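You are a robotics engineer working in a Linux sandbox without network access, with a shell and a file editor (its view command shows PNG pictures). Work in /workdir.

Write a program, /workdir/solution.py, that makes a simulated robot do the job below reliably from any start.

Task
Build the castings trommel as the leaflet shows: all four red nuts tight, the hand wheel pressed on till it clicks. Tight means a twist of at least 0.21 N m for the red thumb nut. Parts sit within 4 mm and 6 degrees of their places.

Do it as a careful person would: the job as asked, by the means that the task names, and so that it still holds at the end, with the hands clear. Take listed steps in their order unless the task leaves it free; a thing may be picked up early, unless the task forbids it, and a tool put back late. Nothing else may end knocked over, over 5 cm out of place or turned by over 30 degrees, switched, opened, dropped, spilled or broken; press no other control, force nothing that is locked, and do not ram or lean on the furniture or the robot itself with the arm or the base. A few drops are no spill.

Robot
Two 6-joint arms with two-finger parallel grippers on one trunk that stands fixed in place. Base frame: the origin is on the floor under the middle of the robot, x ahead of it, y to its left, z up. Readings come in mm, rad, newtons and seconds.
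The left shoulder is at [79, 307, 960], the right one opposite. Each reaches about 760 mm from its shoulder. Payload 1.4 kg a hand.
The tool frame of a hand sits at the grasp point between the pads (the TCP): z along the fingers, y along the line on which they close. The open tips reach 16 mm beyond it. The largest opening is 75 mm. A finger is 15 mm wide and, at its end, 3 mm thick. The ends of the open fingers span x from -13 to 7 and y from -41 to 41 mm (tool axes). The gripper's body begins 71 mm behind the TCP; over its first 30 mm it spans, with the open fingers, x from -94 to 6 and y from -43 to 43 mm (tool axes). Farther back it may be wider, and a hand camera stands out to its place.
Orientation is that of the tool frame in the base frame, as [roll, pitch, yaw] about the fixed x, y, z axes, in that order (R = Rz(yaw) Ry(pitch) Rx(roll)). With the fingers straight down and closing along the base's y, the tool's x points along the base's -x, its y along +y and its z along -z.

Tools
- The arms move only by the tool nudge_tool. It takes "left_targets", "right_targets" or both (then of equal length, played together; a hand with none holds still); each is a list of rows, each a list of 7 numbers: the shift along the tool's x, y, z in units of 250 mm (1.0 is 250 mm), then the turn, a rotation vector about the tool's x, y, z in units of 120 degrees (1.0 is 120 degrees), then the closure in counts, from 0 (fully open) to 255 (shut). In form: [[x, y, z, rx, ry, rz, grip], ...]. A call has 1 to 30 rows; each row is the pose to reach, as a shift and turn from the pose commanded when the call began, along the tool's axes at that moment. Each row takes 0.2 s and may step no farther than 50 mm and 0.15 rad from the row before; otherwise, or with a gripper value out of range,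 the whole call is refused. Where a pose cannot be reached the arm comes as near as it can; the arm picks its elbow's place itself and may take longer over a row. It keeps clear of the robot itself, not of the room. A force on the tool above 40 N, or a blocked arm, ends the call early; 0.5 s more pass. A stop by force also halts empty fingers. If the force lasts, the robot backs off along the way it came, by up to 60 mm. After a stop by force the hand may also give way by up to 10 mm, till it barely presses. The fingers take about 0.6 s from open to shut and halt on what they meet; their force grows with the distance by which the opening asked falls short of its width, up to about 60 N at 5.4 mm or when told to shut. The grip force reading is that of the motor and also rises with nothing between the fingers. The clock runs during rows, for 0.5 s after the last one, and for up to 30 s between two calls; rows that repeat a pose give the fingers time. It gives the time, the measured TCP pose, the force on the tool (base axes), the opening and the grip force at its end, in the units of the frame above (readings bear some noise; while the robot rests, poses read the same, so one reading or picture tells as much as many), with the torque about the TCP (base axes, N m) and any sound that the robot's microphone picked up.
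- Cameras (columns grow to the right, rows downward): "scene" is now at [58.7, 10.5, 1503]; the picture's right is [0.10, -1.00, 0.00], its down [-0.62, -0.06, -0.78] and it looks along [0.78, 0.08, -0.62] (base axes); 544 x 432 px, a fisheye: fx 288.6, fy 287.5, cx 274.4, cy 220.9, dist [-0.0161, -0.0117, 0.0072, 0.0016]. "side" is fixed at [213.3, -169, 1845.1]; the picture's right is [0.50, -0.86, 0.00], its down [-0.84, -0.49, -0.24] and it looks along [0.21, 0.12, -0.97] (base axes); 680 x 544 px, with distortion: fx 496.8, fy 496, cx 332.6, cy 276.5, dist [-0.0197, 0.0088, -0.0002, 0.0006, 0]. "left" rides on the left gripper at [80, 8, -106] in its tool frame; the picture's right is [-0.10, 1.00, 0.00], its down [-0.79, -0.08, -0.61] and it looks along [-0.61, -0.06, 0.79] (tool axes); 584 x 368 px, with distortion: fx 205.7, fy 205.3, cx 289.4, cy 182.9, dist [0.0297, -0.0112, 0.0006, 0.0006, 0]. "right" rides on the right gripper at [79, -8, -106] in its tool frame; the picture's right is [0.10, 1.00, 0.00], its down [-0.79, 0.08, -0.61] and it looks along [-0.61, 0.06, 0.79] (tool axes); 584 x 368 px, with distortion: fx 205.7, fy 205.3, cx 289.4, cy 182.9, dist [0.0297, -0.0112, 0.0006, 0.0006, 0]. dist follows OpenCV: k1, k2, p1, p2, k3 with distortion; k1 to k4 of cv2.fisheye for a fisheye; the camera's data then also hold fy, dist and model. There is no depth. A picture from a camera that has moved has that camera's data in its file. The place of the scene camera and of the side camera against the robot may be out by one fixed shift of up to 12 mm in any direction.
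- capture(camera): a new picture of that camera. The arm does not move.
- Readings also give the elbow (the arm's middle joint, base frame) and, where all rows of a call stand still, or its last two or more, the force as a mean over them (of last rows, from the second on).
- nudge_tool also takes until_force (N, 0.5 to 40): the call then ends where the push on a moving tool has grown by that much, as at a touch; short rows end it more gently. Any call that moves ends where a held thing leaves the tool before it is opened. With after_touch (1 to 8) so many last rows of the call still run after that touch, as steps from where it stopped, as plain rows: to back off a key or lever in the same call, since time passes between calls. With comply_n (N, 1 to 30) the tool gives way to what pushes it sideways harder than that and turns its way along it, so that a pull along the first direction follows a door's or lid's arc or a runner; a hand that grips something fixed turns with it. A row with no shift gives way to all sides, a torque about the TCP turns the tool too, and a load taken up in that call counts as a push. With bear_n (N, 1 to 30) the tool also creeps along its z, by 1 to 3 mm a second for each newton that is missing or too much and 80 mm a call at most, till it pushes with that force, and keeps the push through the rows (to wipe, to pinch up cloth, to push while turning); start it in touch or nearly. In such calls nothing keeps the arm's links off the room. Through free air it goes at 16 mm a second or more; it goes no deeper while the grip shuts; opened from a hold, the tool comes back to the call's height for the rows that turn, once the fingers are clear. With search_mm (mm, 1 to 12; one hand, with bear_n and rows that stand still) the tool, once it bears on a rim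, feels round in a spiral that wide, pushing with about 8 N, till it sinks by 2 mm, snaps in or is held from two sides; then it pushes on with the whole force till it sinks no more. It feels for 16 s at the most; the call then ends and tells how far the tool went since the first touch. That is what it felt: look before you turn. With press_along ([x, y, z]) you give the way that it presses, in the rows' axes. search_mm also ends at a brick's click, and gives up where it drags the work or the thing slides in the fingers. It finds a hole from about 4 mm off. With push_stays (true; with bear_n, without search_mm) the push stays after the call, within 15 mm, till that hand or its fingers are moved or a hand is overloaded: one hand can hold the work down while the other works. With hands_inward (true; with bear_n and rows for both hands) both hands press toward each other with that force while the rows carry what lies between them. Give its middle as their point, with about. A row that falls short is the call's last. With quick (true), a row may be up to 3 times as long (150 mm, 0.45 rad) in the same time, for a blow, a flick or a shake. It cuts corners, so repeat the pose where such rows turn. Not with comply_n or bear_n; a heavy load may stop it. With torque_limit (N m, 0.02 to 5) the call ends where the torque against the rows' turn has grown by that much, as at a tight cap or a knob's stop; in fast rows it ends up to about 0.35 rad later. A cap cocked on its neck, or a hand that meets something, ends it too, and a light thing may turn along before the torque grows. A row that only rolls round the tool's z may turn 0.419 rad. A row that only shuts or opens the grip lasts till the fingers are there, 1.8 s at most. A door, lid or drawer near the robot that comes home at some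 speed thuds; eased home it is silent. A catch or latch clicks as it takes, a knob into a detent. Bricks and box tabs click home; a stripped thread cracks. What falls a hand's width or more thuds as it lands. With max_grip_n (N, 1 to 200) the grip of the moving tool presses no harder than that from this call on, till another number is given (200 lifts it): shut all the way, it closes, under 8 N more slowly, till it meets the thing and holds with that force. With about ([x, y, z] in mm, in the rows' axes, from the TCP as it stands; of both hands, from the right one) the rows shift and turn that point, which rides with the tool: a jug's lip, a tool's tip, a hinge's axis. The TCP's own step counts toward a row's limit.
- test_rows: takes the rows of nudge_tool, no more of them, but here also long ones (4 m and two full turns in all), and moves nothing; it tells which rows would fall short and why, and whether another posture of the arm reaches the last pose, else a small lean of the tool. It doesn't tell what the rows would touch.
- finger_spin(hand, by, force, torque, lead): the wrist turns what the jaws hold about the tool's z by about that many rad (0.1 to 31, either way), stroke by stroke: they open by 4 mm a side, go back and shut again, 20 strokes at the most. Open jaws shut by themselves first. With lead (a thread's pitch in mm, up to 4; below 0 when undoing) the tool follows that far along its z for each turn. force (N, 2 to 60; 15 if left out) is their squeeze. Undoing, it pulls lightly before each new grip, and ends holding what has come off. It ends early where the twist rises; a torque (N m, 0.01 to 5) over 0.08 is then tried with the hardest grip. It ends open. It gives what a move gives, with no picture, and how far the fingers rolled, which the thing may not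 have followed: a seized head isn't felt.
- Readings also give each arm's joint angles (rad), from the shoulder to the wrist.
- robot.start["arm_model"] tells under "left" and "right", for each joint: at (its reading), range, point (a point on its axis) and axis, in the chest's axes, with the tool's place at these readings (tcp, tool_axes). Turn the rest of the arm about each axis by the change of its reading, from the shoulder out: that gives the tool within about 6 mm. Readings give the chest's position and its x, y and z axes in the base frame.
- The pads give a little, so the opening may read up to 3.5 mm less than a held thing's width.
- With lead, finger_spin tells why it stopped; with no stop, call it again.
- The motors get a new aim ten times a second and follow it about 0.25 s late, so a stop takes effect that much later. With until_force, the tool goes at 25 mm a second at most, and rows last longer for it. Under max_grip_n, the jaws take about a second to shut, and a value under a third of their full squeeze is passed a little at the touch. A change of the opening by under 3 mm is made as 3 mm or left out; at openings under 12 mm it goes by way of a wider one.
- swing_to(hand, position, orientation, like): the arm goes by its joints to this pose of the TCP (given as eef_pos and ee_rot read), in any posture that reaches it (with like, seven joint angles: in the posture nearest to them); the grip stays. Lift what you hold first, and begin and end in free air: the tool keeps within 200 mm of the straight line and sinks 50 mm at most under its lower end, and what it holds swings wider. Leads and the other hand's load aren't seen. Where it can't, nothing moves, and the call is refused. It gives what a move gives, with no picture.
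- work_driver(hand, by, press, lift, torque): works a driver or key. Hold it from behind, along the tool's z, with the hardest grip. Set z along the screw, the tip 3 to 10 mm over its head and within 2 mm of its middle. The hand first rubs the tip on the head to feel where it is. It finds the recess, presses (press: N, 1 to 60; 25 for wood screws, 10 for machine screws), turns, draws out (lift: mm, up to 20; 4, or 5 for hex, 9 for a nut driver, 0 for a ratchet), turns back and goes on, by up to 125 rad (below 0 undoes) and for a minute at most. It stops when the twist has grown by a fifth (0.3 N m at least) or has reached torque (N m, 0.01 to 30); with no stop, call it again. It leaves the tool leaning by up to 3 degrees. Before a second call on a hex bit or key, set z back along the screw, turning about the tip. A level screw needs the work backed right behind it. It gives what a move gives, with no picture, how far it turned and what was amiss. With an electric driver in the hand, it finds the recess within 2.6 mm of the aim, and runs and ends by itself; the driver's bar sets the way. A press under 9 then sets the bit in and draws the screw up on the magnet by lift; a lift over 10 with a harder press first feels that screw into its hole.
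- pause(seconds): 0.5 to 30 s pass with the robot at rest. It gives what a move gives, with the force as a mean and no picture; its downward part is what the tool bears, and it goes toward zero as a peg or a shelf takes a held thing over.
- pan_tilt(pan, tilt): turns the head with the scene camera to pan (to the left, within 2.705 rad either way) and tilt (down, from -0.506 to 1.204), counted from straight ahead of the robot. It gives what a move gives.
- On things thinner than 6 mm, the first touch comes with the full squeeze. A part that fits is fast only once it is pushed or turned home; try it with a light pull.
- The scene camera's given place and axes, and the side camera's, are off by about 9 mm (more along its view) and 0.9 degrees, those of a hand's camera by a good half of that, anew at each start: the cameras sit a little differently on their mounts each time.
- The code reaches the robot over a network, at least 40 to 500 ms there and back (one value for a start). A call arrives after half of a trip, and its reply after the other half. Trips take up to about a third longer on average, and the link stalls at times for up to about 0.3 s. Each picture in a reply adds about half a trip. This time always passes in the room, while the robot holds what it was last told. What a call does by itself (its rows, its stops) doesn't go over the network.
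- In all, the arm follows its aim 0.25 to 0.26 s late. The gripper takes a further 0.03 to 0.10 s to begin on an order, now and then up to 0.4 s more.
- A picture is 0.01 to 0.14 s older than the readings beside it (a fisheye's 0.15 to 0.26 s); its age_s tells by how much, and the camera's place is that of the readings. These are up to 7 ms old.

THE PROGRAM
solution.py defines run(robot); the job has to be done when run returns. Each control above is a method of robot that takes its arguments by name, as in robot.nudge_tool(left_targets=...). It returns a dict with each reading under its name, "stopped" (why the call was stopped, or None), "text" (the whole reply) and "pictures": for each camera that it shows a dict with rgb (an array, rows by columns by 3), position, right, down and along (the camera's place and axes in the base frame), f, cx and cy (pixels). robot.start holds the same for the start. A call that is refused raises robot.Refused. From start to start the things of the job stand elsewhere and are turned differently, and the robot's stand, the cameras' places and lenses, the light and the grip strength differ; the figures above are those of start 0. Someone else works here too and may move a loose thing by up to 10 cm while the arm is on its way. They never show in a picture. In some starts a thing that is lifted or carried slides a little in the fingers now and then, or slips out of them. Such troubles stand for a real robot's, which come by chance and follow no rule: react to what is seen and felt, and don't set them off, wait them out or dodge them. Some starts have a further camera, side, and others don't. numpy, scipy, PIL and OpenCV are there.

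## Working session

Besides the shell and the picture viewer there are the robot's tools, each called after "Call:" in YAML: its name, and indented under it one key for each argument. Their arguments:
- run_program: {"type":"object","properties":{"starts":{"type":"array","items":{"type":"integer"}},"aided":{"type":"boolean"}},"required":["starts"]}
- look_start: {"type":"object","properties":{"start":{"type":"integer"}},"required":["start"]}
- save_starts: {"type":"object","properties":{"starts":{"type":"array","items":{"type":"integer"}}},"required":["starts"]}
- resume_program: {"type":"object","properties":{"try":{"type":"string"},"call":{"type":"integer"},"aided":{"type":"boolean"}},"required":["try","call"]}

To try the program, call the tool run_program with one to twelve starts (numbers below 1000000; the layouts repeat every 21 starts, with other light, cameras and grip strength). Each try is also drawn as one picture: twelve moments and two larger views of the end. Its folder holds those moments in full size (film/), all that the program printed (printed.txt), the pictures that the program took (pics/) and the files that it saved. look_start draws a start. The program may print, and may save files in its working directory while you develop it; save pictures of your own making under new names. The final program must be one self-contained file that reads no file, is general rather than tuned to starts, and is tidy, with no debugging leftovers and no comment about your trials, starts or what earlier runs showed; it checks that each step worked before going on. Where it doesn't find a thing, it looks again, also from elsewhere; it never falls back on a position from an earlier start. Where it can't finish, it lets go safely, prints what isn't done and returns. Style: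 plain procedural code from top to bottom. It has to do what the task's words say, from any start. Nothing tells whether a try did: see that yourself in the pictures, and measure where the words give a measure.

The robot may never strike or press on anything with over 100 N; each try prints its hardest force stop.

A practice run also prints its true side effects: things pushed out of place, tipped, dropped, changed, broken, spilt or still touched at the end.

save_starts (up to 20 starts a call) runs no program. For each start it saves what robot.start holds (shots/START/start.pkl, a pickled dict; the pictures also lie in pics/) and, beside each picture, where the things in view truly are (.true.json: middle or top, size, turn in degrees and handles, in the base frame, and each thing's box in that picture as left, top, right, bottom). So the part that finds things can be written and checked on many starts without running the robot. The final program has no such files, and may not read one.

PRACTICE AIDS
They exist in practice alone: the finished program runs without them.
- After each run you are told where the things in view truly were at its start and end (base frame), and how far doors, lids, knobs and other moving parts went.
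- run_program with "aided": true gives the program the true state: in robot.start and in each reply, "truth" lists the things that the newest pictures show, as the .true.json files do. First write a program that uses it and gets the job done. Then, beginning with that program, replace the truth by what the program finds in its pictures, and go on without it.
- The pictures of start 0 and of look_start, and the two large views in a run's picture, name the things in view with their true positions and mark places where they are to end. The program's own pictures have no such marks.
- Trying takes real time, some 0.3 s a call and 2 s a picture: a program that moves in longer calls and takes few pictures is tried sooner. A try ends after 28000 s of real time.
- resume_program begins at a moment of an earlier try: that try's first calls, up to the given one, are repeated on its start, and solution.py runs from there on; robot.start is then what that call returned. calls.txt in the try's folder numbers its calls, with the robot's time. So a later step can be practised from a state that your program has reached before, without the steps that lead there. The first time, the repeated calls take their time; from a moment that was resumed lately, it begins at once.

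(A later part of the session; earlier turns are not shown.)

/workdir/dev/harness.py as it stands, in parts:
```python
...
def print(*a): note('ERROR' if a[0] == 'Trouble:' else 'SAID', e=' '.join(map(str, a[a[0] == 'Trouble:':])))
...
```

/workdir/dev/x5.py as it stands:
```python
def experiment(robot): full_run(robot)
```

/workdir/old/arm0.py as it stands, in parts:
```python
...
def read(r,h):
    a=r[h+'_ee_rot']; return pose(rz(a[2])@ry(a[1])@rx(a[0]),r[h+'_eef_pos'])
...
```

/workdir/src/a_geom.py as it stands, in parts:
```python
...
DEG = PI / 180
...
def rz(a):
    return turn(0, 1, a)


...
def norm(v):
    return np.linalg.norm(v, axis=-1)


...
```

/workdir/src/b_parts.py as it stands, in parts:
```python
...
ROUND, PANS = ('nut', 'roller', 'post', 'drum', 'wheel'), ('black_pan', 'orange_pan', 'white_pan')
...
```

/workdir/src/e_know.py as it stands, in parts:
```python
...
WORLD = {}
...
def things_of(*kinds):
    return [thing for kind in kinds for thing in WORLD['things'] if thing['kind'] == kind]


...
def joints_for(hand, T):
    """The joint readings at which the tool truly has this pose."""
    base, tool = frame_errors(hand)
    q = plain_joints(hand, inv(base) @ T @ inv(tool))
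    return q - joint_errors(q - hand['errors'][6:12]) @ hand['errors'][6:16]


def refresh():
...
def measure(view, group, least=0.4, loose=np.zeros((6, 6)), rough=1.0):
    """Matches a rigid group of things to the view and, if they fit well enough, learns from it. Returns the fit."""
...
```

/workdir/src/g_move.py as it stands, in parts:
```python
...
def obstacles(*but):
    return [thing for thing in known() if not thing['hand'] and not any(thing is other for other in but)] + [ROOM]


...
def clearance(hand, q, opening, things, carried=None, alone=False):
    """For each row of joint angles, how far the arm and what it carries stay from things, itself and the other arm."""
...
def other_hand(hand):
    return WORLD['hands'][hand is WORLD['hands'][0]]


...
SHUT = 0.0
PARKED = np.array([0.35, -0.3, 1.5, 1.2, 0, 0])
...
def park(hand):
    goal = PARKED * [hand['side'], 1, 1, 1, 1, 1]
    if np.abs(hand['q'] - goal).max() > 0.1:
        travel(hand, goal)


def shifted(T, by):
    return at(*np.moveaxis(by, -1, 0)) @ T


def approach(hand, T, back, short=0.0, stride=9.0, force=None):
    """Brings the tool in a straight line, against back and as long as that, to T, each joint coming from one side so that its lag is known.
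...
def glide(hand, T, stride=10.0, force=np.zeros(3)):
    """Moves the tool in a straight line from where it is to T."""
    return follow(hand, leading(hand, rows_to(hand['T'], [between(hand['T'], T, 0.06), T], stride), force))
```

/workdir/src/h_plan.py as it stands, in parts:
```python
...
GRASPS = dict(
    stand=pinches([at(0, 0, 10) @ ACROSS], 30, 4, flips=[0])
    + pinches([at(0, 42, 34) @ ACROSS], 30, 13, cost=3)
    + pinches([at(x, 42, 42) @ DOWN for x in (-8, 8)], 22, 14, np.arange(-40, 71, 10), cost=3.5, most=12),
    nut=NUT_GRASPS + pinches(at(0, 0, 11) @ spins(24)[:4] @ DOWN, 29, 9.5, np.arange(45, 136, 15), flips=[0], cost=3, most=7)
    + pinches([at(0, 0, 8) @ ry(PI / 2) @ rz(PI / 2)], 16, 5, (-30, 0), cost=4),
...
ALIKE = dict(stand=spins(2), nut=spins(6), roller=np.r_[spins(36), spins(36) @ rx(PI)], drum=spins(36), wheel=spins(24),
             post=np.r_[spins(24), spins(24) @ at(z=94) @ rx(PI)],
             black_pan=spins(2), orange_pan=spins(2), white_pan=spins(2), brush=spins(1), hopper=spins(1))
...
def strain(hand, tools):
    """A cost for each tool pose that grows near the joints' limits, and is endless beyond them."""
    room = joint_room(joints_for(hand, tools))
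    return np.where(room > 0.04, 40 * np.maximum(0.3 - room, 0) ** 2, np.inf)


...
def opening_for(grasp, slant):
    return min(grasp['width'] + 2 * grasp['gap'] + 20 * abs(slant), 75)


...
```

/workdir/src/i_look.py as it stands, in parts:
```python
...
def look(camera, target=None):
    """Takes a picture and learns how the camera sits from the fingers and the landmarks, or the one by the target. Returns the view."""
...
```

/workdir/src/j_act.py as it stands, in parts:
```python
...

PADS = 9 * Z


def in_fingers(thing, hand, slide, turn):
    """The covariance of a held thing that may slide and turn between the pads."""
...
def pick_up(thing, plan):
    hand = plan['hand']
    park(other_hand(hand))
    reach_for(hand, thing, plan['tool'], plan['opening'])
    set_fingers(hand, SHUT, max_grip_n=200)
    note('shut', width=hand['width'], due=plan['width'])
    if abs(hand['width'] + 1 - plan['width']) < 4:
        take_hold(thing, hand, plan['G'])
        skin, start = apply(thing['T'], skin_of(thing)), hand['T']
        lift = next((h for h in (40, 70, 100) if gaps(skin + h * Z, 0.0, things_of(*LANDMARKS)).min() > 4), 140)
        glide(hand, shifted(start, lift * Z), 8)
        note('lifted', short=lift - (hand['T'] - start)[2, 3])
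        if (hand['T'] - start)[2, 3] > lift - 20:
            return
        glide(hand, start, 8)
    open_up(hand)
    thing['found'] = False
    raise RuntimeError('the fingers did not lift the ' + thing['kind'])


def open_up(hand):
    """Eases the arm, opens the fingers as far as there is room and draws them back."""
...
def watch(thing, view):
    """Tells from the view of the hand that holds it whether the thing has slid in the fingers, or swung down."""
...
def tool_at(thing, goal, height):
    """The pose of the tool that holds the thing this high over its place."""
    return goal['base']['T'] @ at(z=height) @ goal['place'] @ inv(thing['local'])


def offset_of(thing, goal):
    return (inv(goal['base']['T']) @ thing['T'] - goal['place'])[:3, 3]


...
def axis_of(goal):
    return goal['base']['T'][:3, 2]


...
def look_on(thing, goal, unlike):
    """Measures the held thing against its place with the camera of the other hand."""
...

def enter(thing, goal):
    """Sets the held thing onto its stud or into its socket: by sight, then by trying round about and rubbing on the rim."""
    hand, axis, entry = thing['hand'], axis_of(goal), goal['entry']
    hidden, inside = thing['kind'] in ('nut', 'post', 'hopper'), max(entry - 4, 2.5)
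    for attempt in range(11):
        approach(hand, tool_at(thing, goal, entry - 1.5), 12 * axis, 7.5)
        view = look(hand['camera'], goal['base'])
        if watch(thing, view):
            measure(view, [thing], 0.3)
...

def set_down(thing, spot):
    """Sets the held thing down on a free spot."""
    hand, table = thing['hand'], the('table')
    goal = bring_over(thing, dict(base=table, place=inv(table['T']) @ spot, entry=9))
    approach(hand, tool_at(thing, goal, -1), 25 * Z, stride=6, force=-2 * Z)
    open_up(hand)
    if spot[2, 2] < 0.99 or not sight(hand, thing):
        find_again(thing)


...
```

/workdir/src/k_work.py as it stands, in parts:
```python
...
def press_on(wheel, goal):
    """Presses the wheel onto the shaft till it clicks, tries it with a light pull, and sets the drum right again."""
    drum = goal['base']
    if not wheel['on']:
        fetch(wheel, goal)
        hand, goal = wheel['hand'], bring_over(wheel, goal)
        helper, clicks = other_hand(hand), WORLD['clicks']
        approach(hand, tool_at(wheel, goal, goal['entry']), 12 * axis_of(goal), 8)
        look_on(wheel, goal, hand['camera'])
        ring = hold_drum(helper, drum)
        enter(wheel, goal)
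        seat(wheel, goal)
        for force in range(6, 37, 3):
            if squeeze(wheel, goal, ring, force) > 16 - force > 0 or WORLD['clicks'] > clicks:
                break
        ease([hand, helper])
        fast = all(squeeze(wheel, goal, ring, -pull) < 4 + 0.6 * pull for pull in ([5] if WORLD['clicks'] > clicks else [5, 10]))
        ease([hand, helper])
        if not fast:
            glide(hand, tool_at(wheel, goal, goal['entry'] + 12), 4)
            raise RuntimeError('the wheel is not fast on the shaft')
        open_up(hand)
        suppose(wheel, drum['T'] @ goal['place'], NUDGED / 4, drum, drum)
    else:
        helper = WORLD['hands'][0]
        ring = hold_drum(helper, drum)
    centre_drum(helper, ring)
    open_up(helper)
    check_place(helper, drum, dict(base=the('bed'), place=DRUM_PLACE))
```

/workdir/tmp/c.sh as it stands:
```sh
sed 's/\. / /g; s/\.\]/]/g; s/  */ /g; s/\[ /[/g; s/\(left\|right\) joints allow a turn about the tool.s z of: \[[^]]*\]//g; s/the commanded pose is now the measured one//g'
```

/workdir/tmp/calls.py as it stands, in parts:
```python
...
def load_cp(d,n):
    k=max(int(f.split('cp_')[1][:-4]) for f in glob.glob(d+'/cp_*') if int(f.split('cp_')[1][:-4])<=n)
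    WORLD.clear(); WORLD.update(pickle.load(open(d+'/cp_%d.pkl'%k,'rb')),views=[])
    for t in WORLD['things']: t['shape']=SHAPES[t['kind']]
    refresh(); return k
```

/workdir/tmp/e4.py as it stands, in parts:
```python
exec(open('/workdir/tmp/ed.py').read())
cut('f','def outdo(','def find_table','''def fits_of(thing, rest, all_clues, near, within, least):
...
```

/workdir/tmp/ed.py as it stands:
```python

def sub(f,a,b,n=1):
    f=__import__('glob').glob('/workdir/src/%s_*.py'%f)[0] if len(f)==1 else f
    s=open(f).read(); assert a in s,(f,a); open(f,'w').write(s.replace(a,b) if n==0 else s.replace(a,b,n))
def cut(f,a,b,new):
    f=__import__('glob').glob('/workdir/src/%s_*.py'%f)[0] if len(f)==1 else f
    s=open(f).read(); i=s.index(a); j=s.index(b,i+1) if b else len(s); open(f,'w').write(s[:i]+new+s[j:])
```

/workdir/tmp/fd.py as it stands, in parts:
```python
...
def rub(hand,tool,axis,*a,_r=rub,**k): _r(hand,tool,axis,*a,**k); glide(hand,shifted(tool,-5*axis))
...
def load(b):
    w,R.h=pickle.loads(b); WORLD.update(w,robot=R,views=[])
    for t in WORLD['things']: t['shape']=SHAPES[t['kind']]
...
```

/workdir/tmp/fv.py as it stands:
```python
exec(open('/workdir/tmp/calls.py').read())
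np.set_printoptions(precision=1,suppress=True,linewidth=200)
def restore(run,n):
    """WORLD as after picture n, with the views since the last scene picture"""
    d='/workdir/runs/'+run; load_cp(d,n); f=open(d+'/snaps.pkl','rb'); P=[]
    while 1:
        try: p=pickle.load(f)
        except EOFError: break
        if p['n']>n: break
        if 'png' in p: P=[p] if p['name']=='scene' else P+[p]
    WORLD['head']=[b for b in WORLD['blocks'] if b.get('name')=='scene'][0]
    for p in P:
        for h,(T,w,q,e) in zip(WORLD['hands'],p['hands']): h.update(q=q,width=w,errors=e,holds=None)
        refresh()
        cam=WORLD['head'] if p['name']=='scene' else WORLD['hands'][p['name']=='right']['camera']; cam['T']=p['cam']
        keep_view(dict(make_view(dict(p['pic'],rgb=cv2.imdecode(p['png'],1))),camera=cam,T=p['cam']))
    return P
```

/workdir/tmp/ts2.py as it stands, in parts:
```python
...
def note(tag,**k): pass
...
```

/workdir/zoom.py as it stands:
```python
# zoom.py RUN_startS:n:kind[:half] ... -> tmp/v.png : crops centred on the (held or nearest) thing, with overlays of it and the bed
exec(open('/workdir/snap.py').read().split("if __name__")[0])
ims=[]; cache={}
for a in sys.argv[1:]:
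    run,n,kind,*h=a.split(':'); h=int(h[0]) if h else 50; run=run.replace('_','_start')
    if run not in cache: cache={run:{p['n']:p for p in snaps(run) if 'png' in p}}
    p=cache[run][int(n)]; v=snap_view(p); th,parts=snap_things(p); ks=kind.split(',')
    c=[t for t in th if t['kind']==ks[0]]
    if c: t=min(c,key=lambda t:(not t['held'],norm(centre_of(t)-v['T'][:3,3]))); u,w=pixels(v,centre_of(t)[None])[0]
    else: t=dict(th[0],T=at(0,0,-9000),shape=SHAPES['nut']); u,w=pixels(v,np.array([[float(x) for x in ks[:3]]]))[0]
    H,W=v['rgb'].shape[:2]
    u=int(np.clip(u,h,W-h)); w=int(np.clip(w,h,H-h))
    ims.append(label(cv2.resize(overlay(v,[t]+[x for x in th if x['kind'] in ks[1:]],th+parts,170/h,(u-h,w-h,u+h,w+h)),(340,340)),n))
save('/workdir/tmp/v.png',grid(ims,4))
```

```bash
cd /workdir && export OMP_NUM_THREADS=1; cat > tmp/e5.py <<'E'
exec(open('/workdir/tmp/ed.py').read())
cut('j','def enter(','def set_down','''def is_in(thing, goal, height):
    offset = offset_of(thing, goal)
    return offset[2] < height and norm(offset[:2]) < (4 if thing['kind'] in PANS else 8)


def seat(thing, goal):
    """Lowers the held thing the rest of the way, and shakes it down where it sticks. Tells whether it could be lowered."""
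    hand, axis = thing['hand'], axis_of(goal)
    if other_hand(hand)['opening'] != SHUT:
        park(other_hand(hand))
    glide(hand, tool_at(thing, goal, 0), 7, -2 * axis)
    note('down', off=offset_of(thing, goal))
    if thing['kind'] in ('nut', 'hopper') and not is_in(thing, goal, 0.4 * goal['entry']):
        return False
    for force in (3, 4, 7):
        height = offset_of(thing, goal)[2]
        if height > 0.3 + 0.4 * force:
            rub(hand, tool_at(thing, goal, min(height / 2, 3)), axis, 2 + force, force / 2, force, 3 * DEG, 18)
            note('shaken', off=offset_of(thing, goal))
    return True


def enter(thing, goal):
    """Sets the held thing onto its stud or into its socket: by sight, then by trying round about and rubbing on the rim."""
    hand, kind, axis, entry = thing['hand'], thing['kind'], axis_of(goal), goal['entry']
    hidden, lowest = kind in ('nut', 'post', 'hopper'), (AXLE_ENTRY if kind == 'roller' else entry) - 1.5
    for attempt in range(11):
        approach(hand, tool_at(thing, goal, entry - 1.5), 12 * axis, 7.5)
        view = look(hand['camera'], goal['base'])
        if watch(thing, view):
            measure(view, [thing], 0.3)
        if attempt + hidden in (1, 2, 7):
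            look_on(thing, goal, (hand if attempt + hidden == 1 else other_hand(hand))['camera'])
        note('hover', off=offset_of(thing, goal) - entry * Z, attempt=attempt)
        aside = (attempt > 1) * (1 + 0.2 * attempt) * (goal['base']['T'] @ rz(2.4 * attempt))[:3, 0]
        if not approach(hand, shifted(tool_at(thing, goal, lowest), aside), (entry + 9.5 - lowest) * axis, stride=5, force=-2.5 * axis):
            break
        note('peck', off=offset_of(thing, goal) - entry * Z)
        # A pan droops in the fingers and can be let go safely, so it is trusted more with each attempt.
        height, inside = offset_of(thing, goal)[2], max(lowest - 2.5, 2.5) + attempt * (kind in PANS)
        if height > inside:
            size = 1.5 if attempt or hidden else 1.0
            rub(hand, tool_at(thing, goal, height), axis, 4.5 * size, 2 * size, 2.5, 3 * DEG * (kind in PANS))
            note('rub', off=offset_of(thing, goal) - entry * Z)
        if is_in(thing, goal, inside) and seat(thing, goal) and is_in(thing, goal, inside):
            return
    raise RuntimeError('the ' + kind + ' does not go in')


''')
sub('j',"""    park(other_hand(hand))
    seat(thing, goal)
    open_up(hand)
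    check_place""","""    open_up(hand)
    check_place""")
sub('j',"PADS = 9 * Z\n","PADS = 9 * Z\n# A roller is between its cheeks well before its axle, this high over its place, meets their slots.\nAXLE_ENTRY = 11.5\n")
sub('k',"        seat(wheel, goal)\n","")
E
python3 tmp/e5.py; python3 - <<'E'
import pickle,numpy as np,glob
np.set_printoptions(precision=2,suppress=True)
for n in (647,694):
    W=pickle.load(open('/workdir/runs/016_start1107/cp_%d.pkl'%n,'rb'))
    for t in W['things']:
        if t['kind'] in('nut','right_board','table') and (not t['on'] or t['kind']!='nut'): print(n,t['kind'],t['T'][:3,3],t['T'][:3,2],t['T'][:3,0],[('%.2f/%.2f'%(f,r),z) for f,r,z in sorted(t.get('red',[]),key=lambda x:-x[0]*x[1]**3)[:2]])
E
python3 zoom.py 016_1107:658:306,-243,753,nut,right_board:30 016_1107:660:306,-243,753,nut,right_board:30; cat tmp/fd.py | head -40
```

```text
647 table [330.76  -9.09 740.  ] [0. 0. 1.] [ 1.    0.01 -0.  ] []
647 right_board [ 540.6  -335.19  739.99] [-0.  0.  1.] [ 0.01 -1.    0.  ] []
647 nut [ 361.33 -229.01  753.52] [-1.    0.07  0.01] [-0.01 -0.01 -1.  ] [('0.22/0.85', array([-1.  ,  0.07,  0.01])), ('0.18/0.72', array([ 0.78, -0.07,  0.62]))]
694 table [331.03  -9.76 740.  ] [0. 0. 1.] [ 1.    0.01 -0.  ] []
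694 right_board [ 540.66 -335.12  740.  ] [-0.  0.  1.] [ 0.01 -1.    0.  ] []
694 nut [ 361.52 -229.49  752.86] [-1.    0.05  0.01] [-0.01 -0.03 -1.  ] [('0.23/0.87', array([-1.  ,  0.05,  0.01])), ('0.22/0.82', array([ 0.76, -0.13,  0.63]))]
# smoke test of solution.py (dev build) with a kinematic fake robot: python3 tmp/fake.py START...
import sys,os,pickle,time
for S,KINDS in [(int(a.split(':')[0]),a.split(':')[1:]) for a in sys.argv[1:]]:
    d='/tmp/fd_start%d'%S; os.makedirs(d,exist_ok=True); os.chdir(d); G={'__name__':'sol','KINDS':KINDS}
    exec(compile(open('/workdir/solution.py').read(),'solution.py','exec'),G)
    exec('''
class Robot:
    Refused=ValueError; t=0
    def __init__(s):
        s.h=[dict(shoulder=np.array([60,300*k,960.]),q=PARKED*[k,1,1,1,1,1],w=75.,side=k,name=n) for k,n in((1,'left'),(-1,'right'))]; s.start=s.reply()
    def reply(s,text=''):
        r=dict(t=s.t,stopped=None,text=text)
        for h in s.h:
            T=plain_pose(h,h['q']); q=h['q']; k=-h['side']; n=h['name']
            r.update({n+'_eef_pos':T[:3,3],n+'_ee_rot':Rotation.from_matrix(T[:3,:3]).as_euler('xyz'),n+'_width':h['w'],n+'_ft_torque':[0,0,0.1 if getattr(s,'quick',0) else 1.0],n+'_force':[0,0,0],n+'_joint angles':[k*q[0],q[1],0,q[2],q[3],k*q[4]+PI/2,k*q[5]]})
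        return r
    def nudge_tool(s,**k):
        s.quick=k.get('quick')
        for h in s.h:
            rows=k.get(h['name']+'_targets')
            if rows:
                rows=np.array(rows); assert 1<=len(rows)<=30 and np.isfinite(rows).all(); P=np.array([np.eye(4)]+[pose(rotv(r[3:6]*120*DEG),r[:3]*250) for r in rows]); D=inv(P[:-1])@P[1:]; f=3 if k.get('quick') else 1
                assert norm(D[:,:3,3]).max()<50*f and Rotation.from_matrix(D[:,:3,:3]).magnitude().max()<.15*f
                h['q']=plain_joints(h,plain_pose(h,h['q'])@P[-1]); o=(255-rows[-1,6])/3.4; h['w']=o if o>0.1 else 27.6 if k.get('quick') else h['w'] if h.get('shut') else WORLD.pop('due',9.); h['shut']=o<=0.1; n=len(rows)
        s.t+=n*.2+.9; return s.reply('heard: click' if len([a for a in k if 'targets' in a])>1 else '')
    def pause(s,**k): return s.reply()
    pan_tilt=pause
    def capture(s,camera):
        s.t+=.6; return dict(s.reply(),pictures={camera:dict(rgb=np.zeros((368,584,3),np.uint8),right=X,down=Y,along=Z,position=0*X,f=205.,cx=290.,cy=183.)})
def match(view,group,scene,centre,C,count=3,most=400):
    np.linalg.cholesky(C+1e-12*np.eye(6)); return dict(d=np.zeros(6),centre=centre,info=inv(spread(1,1,1,1,1,1)),pull=np.zeros(6),score=.6,count=50)
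def take_stock():
    if WORLD.get('stocked'): return [park(h) for h in WORLD['hands']]
    r=WORLD['robot']; WORLD.update(pickle.load(open('/workdir/tmp/d%d.pkl'%(START%21),'rb')),robot=r,stocked=True); WORLD['head']=[b for b in WORLD['blocks'] if b.get('name')=='scene'][0]
    for t in WORLD['things']: t['shape']=SHAPES[t['kind']]
    for b in WORLD['blocks']:
        if 'hand' in b: b.setdefault('on',b['hand'])
    note_readings(r.reply())
    for h in WORLD['hands']: h.update(aim=plain_pose(h,h['q']),looks=0)
def find(t,*a,**k):
```

```bash
cd /workdir && export OMP_NUM_THREADS=1; cat > tmp/t7.py <<'E'
exec(open('/workdir/tmp/fv.py').read())
def note(tag,**k): print(tag,k)
load_cp('/workdir/runs/016_start1107',647)
nut=[t for t in things_of('nut') if not t['on']][0]
for h in WORLD['hands']: h['q']=PARKED*[h['side'],1,1,1,1,1]
refresh(); hand=WORLD['hands'][1]; gs=GRASPS['nut']
tools=nut['T']@ALIKE['nut'][:,None]@np.array([g['G'] for g in gs]); st=strain(hand,tools)
print('finite strain',np.isfinite(st).sum(),st.size)
for i,k in zip(*np.nonzero(np.isfinite(st)&(np.abs(tools[...,2,1])<0.15))):
    T=tools[i,k]; q=joints_for(hand,T)[None]; o=opening_for(gs[k],0)
    c={t.get('kind','room'):clearance(hand,q,o,[t],alone=True)[0] for t in obstacles()}
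    print(i,k,T[:3,2].round(1),T[:3,0].round(1),'%.1f'%st[i,k],{a:round(b,1) for a,b in c.items() if b<5})
E
python3 tmp/t7.py | sh tmp/c.sh | sed 's/np.float64//g'
```

```text
finite strain 18 276
0 42 [-0 -0.5 -0.9] [-0.1 -0.9 0.5] 0.0 {'bed': (0.2), 'right_board': (-0.7), 'white_pan': (-13.7)}
0 43 [-0 -0 -1] [-0.1 -1 0 ] 0.0 {'right_board': (-0.5)}
0 44 [0 0.5 -0.9] [0.1 0.9 0.5] 0.0 {'right_board': (-0.6)}
0 45 [-0 -0 -1] [0.1 1 -0 ] 0.0 {'right_board': (-0.5)}
1 43 [-0.1 -0.9 -0.5] [-0 -0.5 0.9] 0.9 {'table': (-28.8), 'bed': (-42.4), 'right_board': (-6.5), 'orange_pan': (-36.1), 'black_pan': (-33.9), 'white_pan': (-13.0)}
5 42 [0 0.5 -0.9] [-0.1 -0.9 -0.5] 0.0 {'right_board': (-0.3)}
5 43 [0.1 0.9 -0.5] [-0 -0.5 -0.9] 0.7 {'table': (-19.4), 'right_board': (-1.3)}
5 45 [0.1 0.9 -0.5] [0 0.5 0.9] 0.0 {'table': (-10.0), 'right_board': (-19.0)}
```

```bash
cd /workdir && wc -l src/*.py && cat build.sh && cat tmp/t7.py && cat src/h_plan.py
```

```text
   204 src/a_geom.py
   106 src/b_parts.py
   171 src/c_see.py
    43 src/d_arm.py
   182 src/e_know.py
   294 src/f_find.py
   255 src/g_move.py
   210 src/h_plan.py
   206 src/i_look.py
   271 src/j_act.py
   284 src/k_work.py
    64 src/l_job.py
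  2290 total
#!/bin/bash
cd /workdir; cat src/[a-z]_*.py dev/harness.py "$@" > solution.py; python3 -m py_compile solution.py && wc -l solution.py
exec(open('/workdir/tmp/fv.py').read())
def note(tag,**k): print(tag,k)
load_cp('/workdir/runs/016_start1107',647)
nut=[t for t in things_of('nut') if not t['on']][0]
for h in WORLD['hands']: h['q']=PARKED*[h['side'],1,1,1,1,1]
refresh(); hand=WORLD['hands'][1]; gs=GRASPS['nut']
tools=nut['T']@ALIKE['nut'][:,None]@np.array([g['G'] for g in gs]); st=strain(hand,tools)
print('finite strain',np.isfinite(st).sum(),st.size)
for i,k in zip(*np.nonzero(np.isfinite(st)&(np.abs(tools[...,2,1])<0.15))):
    T=tools[i,k]; q=joints_for(hand,T)[None]; o=opening_for(gs[k],0)
    c={t.get('kind','room'):clearance(hand,q,o,[t],alone=True)[0] for t in obstacles()}
    print(i,k,T[:3,2].round(1),T[:3,0].round(1),'%.1f'%st[i,k],{a:round(b,1) for a,b in c.items() if b<5})


# ---------------------------------------------------------------- choosing grasps

DOWN, ACROSS = ry(PI), rz(PI / 2) @ ry(PI)
TILTS = np.arange(-30, 61, 10)


def spins(count):
    return rz(np.arange(count) * 2 * PI / count)


def pinches(frames, width, depth, tilts=TILTS, flips=(0, PI), gap=7.0, cost=0.0, most=16.0, aside=0.0):
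    """Grasps that close along each frame's y and come along its z, tilted about y, with the tips at most depth beyond it."""
    return [dict(G=F @ rz(flip) @ ry(-a) @ at(aside, 0, reach - 16), width=width, gap=min(gap, (75 - width) / 2),
                 cost=cost + 0.5 * (a - 0.25) ** 2)
            for F in frames for flip in flips for a in np.multiply(tilts, DEG)
            for reach in [np.clip((depth - 7.5 * abs(np.sin(a)) - aside * np.sin(a)) / max(np.cos(a), 0.1), 2, most)]]


def pan_grasps(half):
    return (pinches([at(0, y, 27) @ ACROSS for y in (-8, 0, 8)], 2 * half, 9, flips=[0])
            + pinches([at(half - 0.9, y, 27) @ ACROSS for y in (-8, 0, 8)], 1.8, 11, cost=0.3)
            + pinches([at(x, 54.1, 27) @ DOWN for x in (-5, 0, 5)], 1.8, 11, cost=0.3)
            + pinches([at(x * half, 54.1, 27) @ DOWN for x in (-0.4, 0, 0.4)], 1.8, 7, (-50, -40, 35), cost=3)
            + pinches([at(half, 0, 16) @ ry(-PI / 2) @ rz(PI / 2)], 32, 12, (0, 20, 40), cost=3))


NUT_GRASPS = pinches([at(0, 0, 11.5) @ ACROSS], 27.6, 7, np.arange(-10, 56, 5), flips=[0], gap=6)
RING_GRASPS = pinches([at(51, 0, 90) @ ry(-PI / 2) @ rz(PI / 2)], 10, 3.5, np.arange(-20, 21, 10), gap=9)
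GRASPS = dict(
    stand=pinches([at(0, 0, 10) @ ACROSS], 30, 4, flips=[0])
    + pinches([at(0, 42, 34) @ ACROSS], 30, 13, cost=3)
    + pinches([at(x, 42, 42) @ DOWN for x in (-8, 8)], 22, 14, np.arange(-40, 71, 10), cost=3.5, most=12),
    nut=NUT_GRASPS + pinches(at(0, 0, 11) @ spins(24)[:4] @ DOWN, 29, 9.5, np.arange(45, 136, 15), flips=[0], cost=3, most=7)
    + pinches([at(0, 0, 8) @ ry(PI / 2) @ rz(PI / 2)], 16, 5, (-30, 0), cost=4),
    roller=pinches([at(-15) @ ry(PI / 2) @ rz(PI / 2)], 18, 6.3, flips=[0], gap=6)
    + pinches([DOWN], 36, 16, np.arange(-30, 76, 15), flips=[0], cost=4, most=8),
    post=pinches([at(0, 0, 82) @ DOWN], 18, 20, np.arange(-20, 91, 10), flips=[0], most=12, aside=3)
    + pinches([at(0, 0, z) @ ry(PI / 2) for z in (60, 80)], 18, 6.5, np.arange(-45, 31, 15), cost=2),
    black_pan=pan_grasps(30), orange_pan=pan_grasps(30), white_pan=pan_grasps(20.5),
    brush=pinches([at(x, 9, 13) @ DOWN for x in (-3, 0, 3)], 22, 6.5)
    + pinches([at(x, y, 8) @ ACROSS for x in (-42.3, 42.3) for y in (-10, -13)], 63.4, 5.5, cost=1.5)
    + pinches([at(0, 4, 8) @ rx(-PI / 2)], 16, 8, np.arange(-20, 61, 20), cost=4),
    drum=RING_GRASPS + pinches([at(0, 0, 188) @ DOWN], 24, 6, flips=[0], gap=9),
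    hopper=pinches([at(-8, 0, 112) @ DOWN], 56, 30, np.arange(-90, 91, 15), most=12, gap=9)
    + pinches([at(0, 0, 91) @ rz(a) @ at(24) @ DOWN for a in (PI / 2, -PI / 2)], 60, 30, np.arange(-135, 136, 15), most=12, cost=1.5)
    + pinches([at(-4, 0, z) @ rz(a) @ DOWN for a in (0, PI / 2) for z in (20, 45)], 18, 30, np.arange(-150, 151, 15), most=8, cost=2)
    + pinches(at(-4, 0, 12) @ spins(4) @ DOWN, 18, 30, np.arange(115, 136, 4), flips=[0], most=5, cost=4),
    wheel=pinches([at(0, 0, 20) @ DOWN], 54.4, 12, np.arange(-30, 56, 5), flips=[0], gap=8, most=12))


ALIKE = dict(stand=spins(2), nut=spins(6), roller=np.r_[spins(36), spins(36) @ rx(PI)], drum=spins(36), wheel=spins(24),
             post=np.r_[spins(24), spins(24) @ at(z=94) @ rx(PI)],
             black_pan=spins(2), orange_pan=spins(2), white_pan=spins(2), brush=spins(1), hopper=spins(1))


def way_back(tools, length=45.0):
    """The way by which open fingers leave a grasp: up and back, square to the line on which they close."""
    way, closing = Z - tools[..., :3, 2], tools[..., :3, 1]
    return length * unit(way - (way * closing).sum(-1, keepdims=True) * closing)


def strain(hand, tools):
    """A cost for each tool pose that grows near the joints' limits, and is endless beyond them."""
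    room = joint_room(joints_for(hand, tools))
    return np.where(room > 0.04, 40 * np.maximum(0.3 - room, 0) ** 2, np.inf)


def tool_costs(hand, tools, openings, lift, things, limit=400):
    """A cost for each tool pose from its reach and its room, there, on the way back and when lifted."""
    shape, tools = tools.shape[:-2], tools.reshape(-1, 4, 4)
    openings, back = np.broadcast_to(openings, shape).ravel(), way_back(tools)
    stations = np.array([shifted(tools, by + 0 * back) for by in (0, 0.3 * back, back, 0.5 * lift, lift)])
    costs = strain(hand, stations[::2]).max(0)
    costs[np.argsort(costs)[limit:]] = np.inf
    for k, station in enumerate(stations):
        alive = np.flatnonzero(costs < np.inf)
        if len(alive):
            gap = clearance(hand, joints_for(hand, station[alive]), openings[alive], things[:len(things) - (k > 2)], alone=True)
            costs[alive] += np.where(gap > 0.3, 0.06 * np.maximum((5, 6, 12, 6, 8)[k] - gap, 0) ** 2 / (1 + k), np.inf)
    return costs.reshape(shape)


def opening_for(grasp, slant):
    return min(grasp['width'] + 2 * grasp['gap'] + 20 * abs(slant), 75)


def pick_costs(hand, thing, T, grasps, slant=0.0):
    """Costs and tool poses for taking the thing at T: rows for its like turns, columns for the grasps."""
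    tools = T @ ALIKE[thing['kind']][:, None] @ np.array([g['G'] for g in grasps]) @ at(z=9) @ rx(slant) @ at(z=-9)
    openings = [opening_for(g, slant) for g in grasps]
    costs = tool_costs(hand, tools, openings, 35 * Z, obstacles(thing) + [dict(shape=thing['shape'], T=T)])
    return costs + [g['cost'] for g in grasps] + 12 * abs(slant), tools


def place_costs(hand, thing, goals, lift, grasps):
    """Costs for setting the thing down from goal + lift: rows for the goals, which look alike, columns for the grasps."""
    tools = goals[:, None] @ np.array([g['G'] for g in grasps])
    overhang = norm((tools[..., :3, 3] - apply(goals, thing['shape']['centre'])[:, None])[..., :2])
    return tool_costs(hand, tools, [g['width'] + 4 for g in grasps], lift, obstacles(thing) + [ROOM]) + np.where(overhang > 85, np.inf, 0)


def best_picks(hand, thing, slants):
    """For each grasp the cost and the tool pose of its best way to take the thing where it is."""
    options = [pick_costs(hand, thing, thing['T'], GRASPS[thing['kind']], slant) for slant in slants]
    costs, tools = (np.concatenate(part) for part in zip(*options))
    return costs.min(0), tools[costs.argmin(0), np.arange(costs.shape[1])]


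def loose_parts():
    return [thing for thing in known() if thing['kind'] in GRASPS and not thing['on']]


def under_bed(points, margin):
    """Which points lie where the bed is or is going to pass."""
    beds = np.array([the('bed')['T'], *WORLD['sweep']])
    return np.any([(np.abs(apply(T, points)[..., :2]) < np.add((152, 92), margin)).all(-1) for T in inv(beds)], 0)


def rests_for(thing):
    """The ways to set the thing down: upright and, if it is not upright now, lying much as it does or leaning."""
    kind, T = thing['kind'], thing['T']
    if thing['hand']:
        rests = (np.array(OTHER_RESTS[kind])[:, None] @ ALIKE[kind]).reshape(-1, 4, 4)
        T = rests[(rests[:, 2, :3] @ T[2, :3]).argmax()]
    if kind == 'roller':
        return [pose(T), rx(PI / 2)]
    return [np.eye(4)] if thing['T'][2, 2] > 0.9 else [np.eye(4), pose(T), LEANING.get(kind, np.eye(4))]


def free_spots(thing, rests, count):
    """Poses in which the thing could rest free on level ground in one of these ways. The roomiest come first."""
    skin, front = skin_of(thing), table_front()
    rests = np.array([at(*-apply(R, thing['shape']['centre'])[:2], -apply(R, thing['shape']['points'])[:, 2].min()) @ R for R in rests])
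    x, y, yaw = RANDOM.uniform((front + 20, -500, -PI), (600, 600, PI), (count, 3)).T
    spots = at(x, y, ground_under(np.c_[x, y, 0 * x + TABLE])) @ rz(yaw) @ rests[np.arange(count) % len(rests)]
    points = apply(spots, skin[::3])
    level = np.ptp(ground_under(points + 5 * unit(points - points.mean(1, keepdims=True))), axis=1) == 0
    level &= (points[..., 0].min(1) > front + 10) & ~under_bed(points, 15).any(1)
    spots, points = spots[level], points[level]
    points[..., 2] = np.maximum(points[..., 2], ground_under(points) + 9)
    parts = [other for other in obstacles(thing)[:-1] if other['kind'] not in LANDMARKS + ('table',)]
    order = np.argsort(-gaps(points, 0.0, parts, 25.0).min(1), kind='stable')
    return spots[order][gaps(points[order], 0.0, obstacles(thing)).min(1) > 8]


def stopover(thing, picks, places):
    """The best (cost, hand, grasp number, spot) for setting the thing down where a hand can take it on to its place."""
    kind, spots = thing['kind'], free_spots(thing, rests_for(thing), 2000)[:400]
    grasps, turns = GRASPS[kind], ALIKE[kind][::max(len(ALIKE[kind]) // 12, 1)]
    legs = [[(hand, k, costs[k]) for hand, costs in zip(WORLD['hands'], leg) for k in [np.argsort(costs)[:min(14, (costs < np.inf).sum())]]
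             if len(k)] for leg in (picks, places)]
    if not (legs[0] and legs[1] and len(spots)):
        return np.inf, None, None, None
    rough = sum(np.min([(strain(hand, spots[:, None, None] @ turns[:, None] @ np.array([grasps[i]['G'] for i in k])) + costs).min((1, 2))
                        for hand, k, costs in leg], 0) for leg in legs)
    best = (np.inf, None, None, None)
    for n in np.argsort(rough)[:25]:
        if rough[n] < best[0] - 0.5:
            first, second = (min(((pick_costs(hand, thing, spots[n], [grasps[i] for i in k])[0].min(0) + costs, hand, k)
                                  for hand, k, costs in leg), key=lambda option: option[0].min()) for leg in legs)
            option = (first[0].min() + second[0].min(), first[1], first[2][first[0].argmin()], spots[n])
            best = min(best, option, key=lambda option: option[0])
    return best


def handiest_spot(hand, thing, G, width):
    """A free spot within easy reach where the hand can set the thing down that it holds in this grasp, if need be just as it is turned."""
    for rests in (rests_for(thing), [pose(thing['T'])]):
        spots = free_spots(thing, rests, 6000)
        costs = place_costs(hand, thing, at(z=1) @ spots, 31 * Z, [dict(G=G, width=width + 8)])[:, 0] + 2 * norm(spots[:, :3, 2] - Z)
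        costs += np.abs(norm(spots[:, :2, 3] - hand['shoulder'][:2]) - 390) / 150 + np.linspace(0, 1.4, len(spots)) ** 2
        if costs.min(initial=np.inf) < np.inf:
            return spots[costs.argmin()]
    raise RuntimeError('there is no free spot for the ' + thing['kind'])


def plan_transfer(thing, places):
    """Which hand takes the thing and how, and where it first sets it down if no grasp serves at both ends. None if it cannot be taken."""
    grasps, hands = GRASPS[thing['kind']], WORLD['hands']
    for slants in [[0]] + [[0, 0.2, -0.2, 0.4, -0.4]] * (thing['kind'] not in ROUND):
        picks, tools = (np.array(part) for part in zip(*[best_picks(hand, thing, slants) for hand in hands]))
        h, k = np.unravel_index((picks + np.minimum(places, 30)).argmin(), picks.shape)
        best = (picks[h, k] + places[h, k], hands[h], k, None)
        if best[0] < 4:
            break
    if picks.min() == np.inf:
        return None
    if best[0] > 6:
        cost, *rest = stopover(thing, picks, places)
        best = min(best, (cost + 4, *rest), key=lambda option: option[0])
    cost, hand, k, spot = best
    note('plan ' + thing['kind'], hand=hand['name'], cost=cost, k=k, spot=spot is not None)
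    tool, like = inv(thing['T']) @ tools[int(hand is hands[1]), k], ALIKE[thing['kind']] @ grasps[k]['G']
    G = like[(like[:, :3, :3] * tool[:3, :3]).sum((1, 2)).argmax()]
    return dict(grasps[k], hand=hand, tool=tool, G=G, opening=opening_for(grasps[k], angle(G[:3, 1], tool[:3, 1])),
                spot=spot if cost < np.inf else handiest_spot(hand, thing, G, grasps[k]['width']))


def blocker_of(thing):
    """The loose part that keeps both hands from the thing."""
    for other in sorted(loose_parts(), key=lambda other: norm(centre_of(other) - centre_of(thing)))[1:7]:
        other['found'] = False
        freed = any(best_picks(hand, thing, [0])[0].min() < np.inf for hand in WORLD['hands'])
        other['found'] = True
        if freed:
            return other
    thing['found'] = False
    raise RuntimeError('no hand can take the ' + thing['kind'])
```

```bash
cd /workdir && export OMP_NUM_THREADS=1 OPENBLAS_NUM_THREADS=1 && cat tmp/ed.py tmp/fv.py && cat > tmp/e6.py <<'EOF'
exec(open('/workdir/tmp/ed.py').read())
sub('h', "29, 9.5, np.arange(45, 136, 15), flips=[0], cost=3, most=7)", "29, 9.5, np.r_[-120:-59:30, 45:136:15], flips=[0], cost=3, most=7)")
EOF
python3 tmp/e6.py && ./build.sh dev/x5.py && python3 tmp/t7.py
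```

```text
def sub(f,a,b,n=1):
    f=__import__('glob').glob('/workdir/src/%s_*.py'%f)[0] if len(f)==1 else f
    s=open(f).read(); assert a in s,(f,a); open(f,'w').write(s.replace(a,b) if n==0 else s.replace(a,b,n))
def cut(f,a,b,new):
    f=__import__('glob').glob('/workdir/src/%s_*.py'%f)[0] if len(f)==1 else f
    s=open(f).read(); i=s.index(a); j=s.index(b,i+1) if b else len(s); open(f,'w').write(s[:i]+new+s[j:])
exec(open('/workdir/tmp/calls.py').read())
np.set_printoptions(precision=1,suppress=True,linewidth=200)
def restore(run,n):
    """WORLD as after picture n, with the views since the last scene picture"""
    d='/workdir/runs/'+run; load_cp(d,n); f=open(d+'/snaps.pkl','rb'); P=[]
    while 1:
        try: p=pickle.load(f)
        except EOFError: break
        if p['n']>n: break
        if 'png' in p: P=[p] if p['name']=='scene' else P+[p]
    WORLD['head']=[b for b in WORLD['blocks'] if b.get('name')=='scene'][0]
    for p in P:
        for h,(T,w,q,e) in zip(WORLD['hands'],p['hands']): h.update(q=q,width=w,errors=e,holds=None)
        refresh()
        cam=WORLD['head'] if p['name']=='scene' else WORLD['hands'][p['name']=='right']['camera']; cam['T']=p['cam']
        keep_view(dict(make_view(dict(p['pic'],rgb=cv2.imdecode(p['png'],1))),camera=cam,T=p['cam']))
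    return P
2358 solution.py
finite strain 45 348
0 54 [-0.  -0.5 -0.9] [-0.1 -0.9  0.5] 0.0 {'bed': np.float64(0.2), 'right_board': np.float64(-0.7), 'white_pan': np.float64(-13.7)}
0 55 [-0. -0. -1.] [-0.1 -1.   0. ] 0.0 {'right_board': np.float64(-0.5)}
0 56 [ 0.   0.5 -0.9] [0.1 0.9 0.5] 0.0 {'right_board': np.float64(-0.6)}
0 57 [-0. -0. -1.] [ 0.1  1.  -0. ] 0.0 {'right_board': np.float64(-0.5)}
1 55 [-0.1 -0.9 -0.5] [-0.  -0.5  0.9] 0.9 {'table': np.float64(-28.8), 'bed': np.float64(-42.4), 'right_board': np.float64(-6.5), 'orange_pan': np.float64(-36.1), 'black_pan': np.float64(-33.9), 'white_pan': np.float64(-13.0)}
3 14 [-0.5  0.  -0.9] [-0.9  0.1  0.5] 0.0 {'table': np.float64(3.8), 'right_board': np.float64(-4.4), 'nut': np.float64(2.5)}
3 15 [-0. -0. -1.] [-1.   0.1  0. ] 0.0 {'nut': np.float64(2.5)}
3 16 [ 0.5 -0.  -0.9] [-0.9  0.1 -0.5] 0.0 {'table': np.float64(5.0), 'nut': np.float64(2.8)}
5 54 [ 0.   0.5 -0.9] [-0.1 -0.9 -0.5] 0.0 {'right_board': np.float64(-0.3)}
5 55 [ 0.1  0.9 -0.5] [-0.  -0.5 -0.9] 0.7 {'table': np.float64(-19.4), 'right_board': np.float64(-1.3)}
5 57 [ 0.1  0.9 -0.5] [0.  0.5 0.9] 0.0 {'table': np.float64(-10.0), 'right_board': np.float64(-19.0)}
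```

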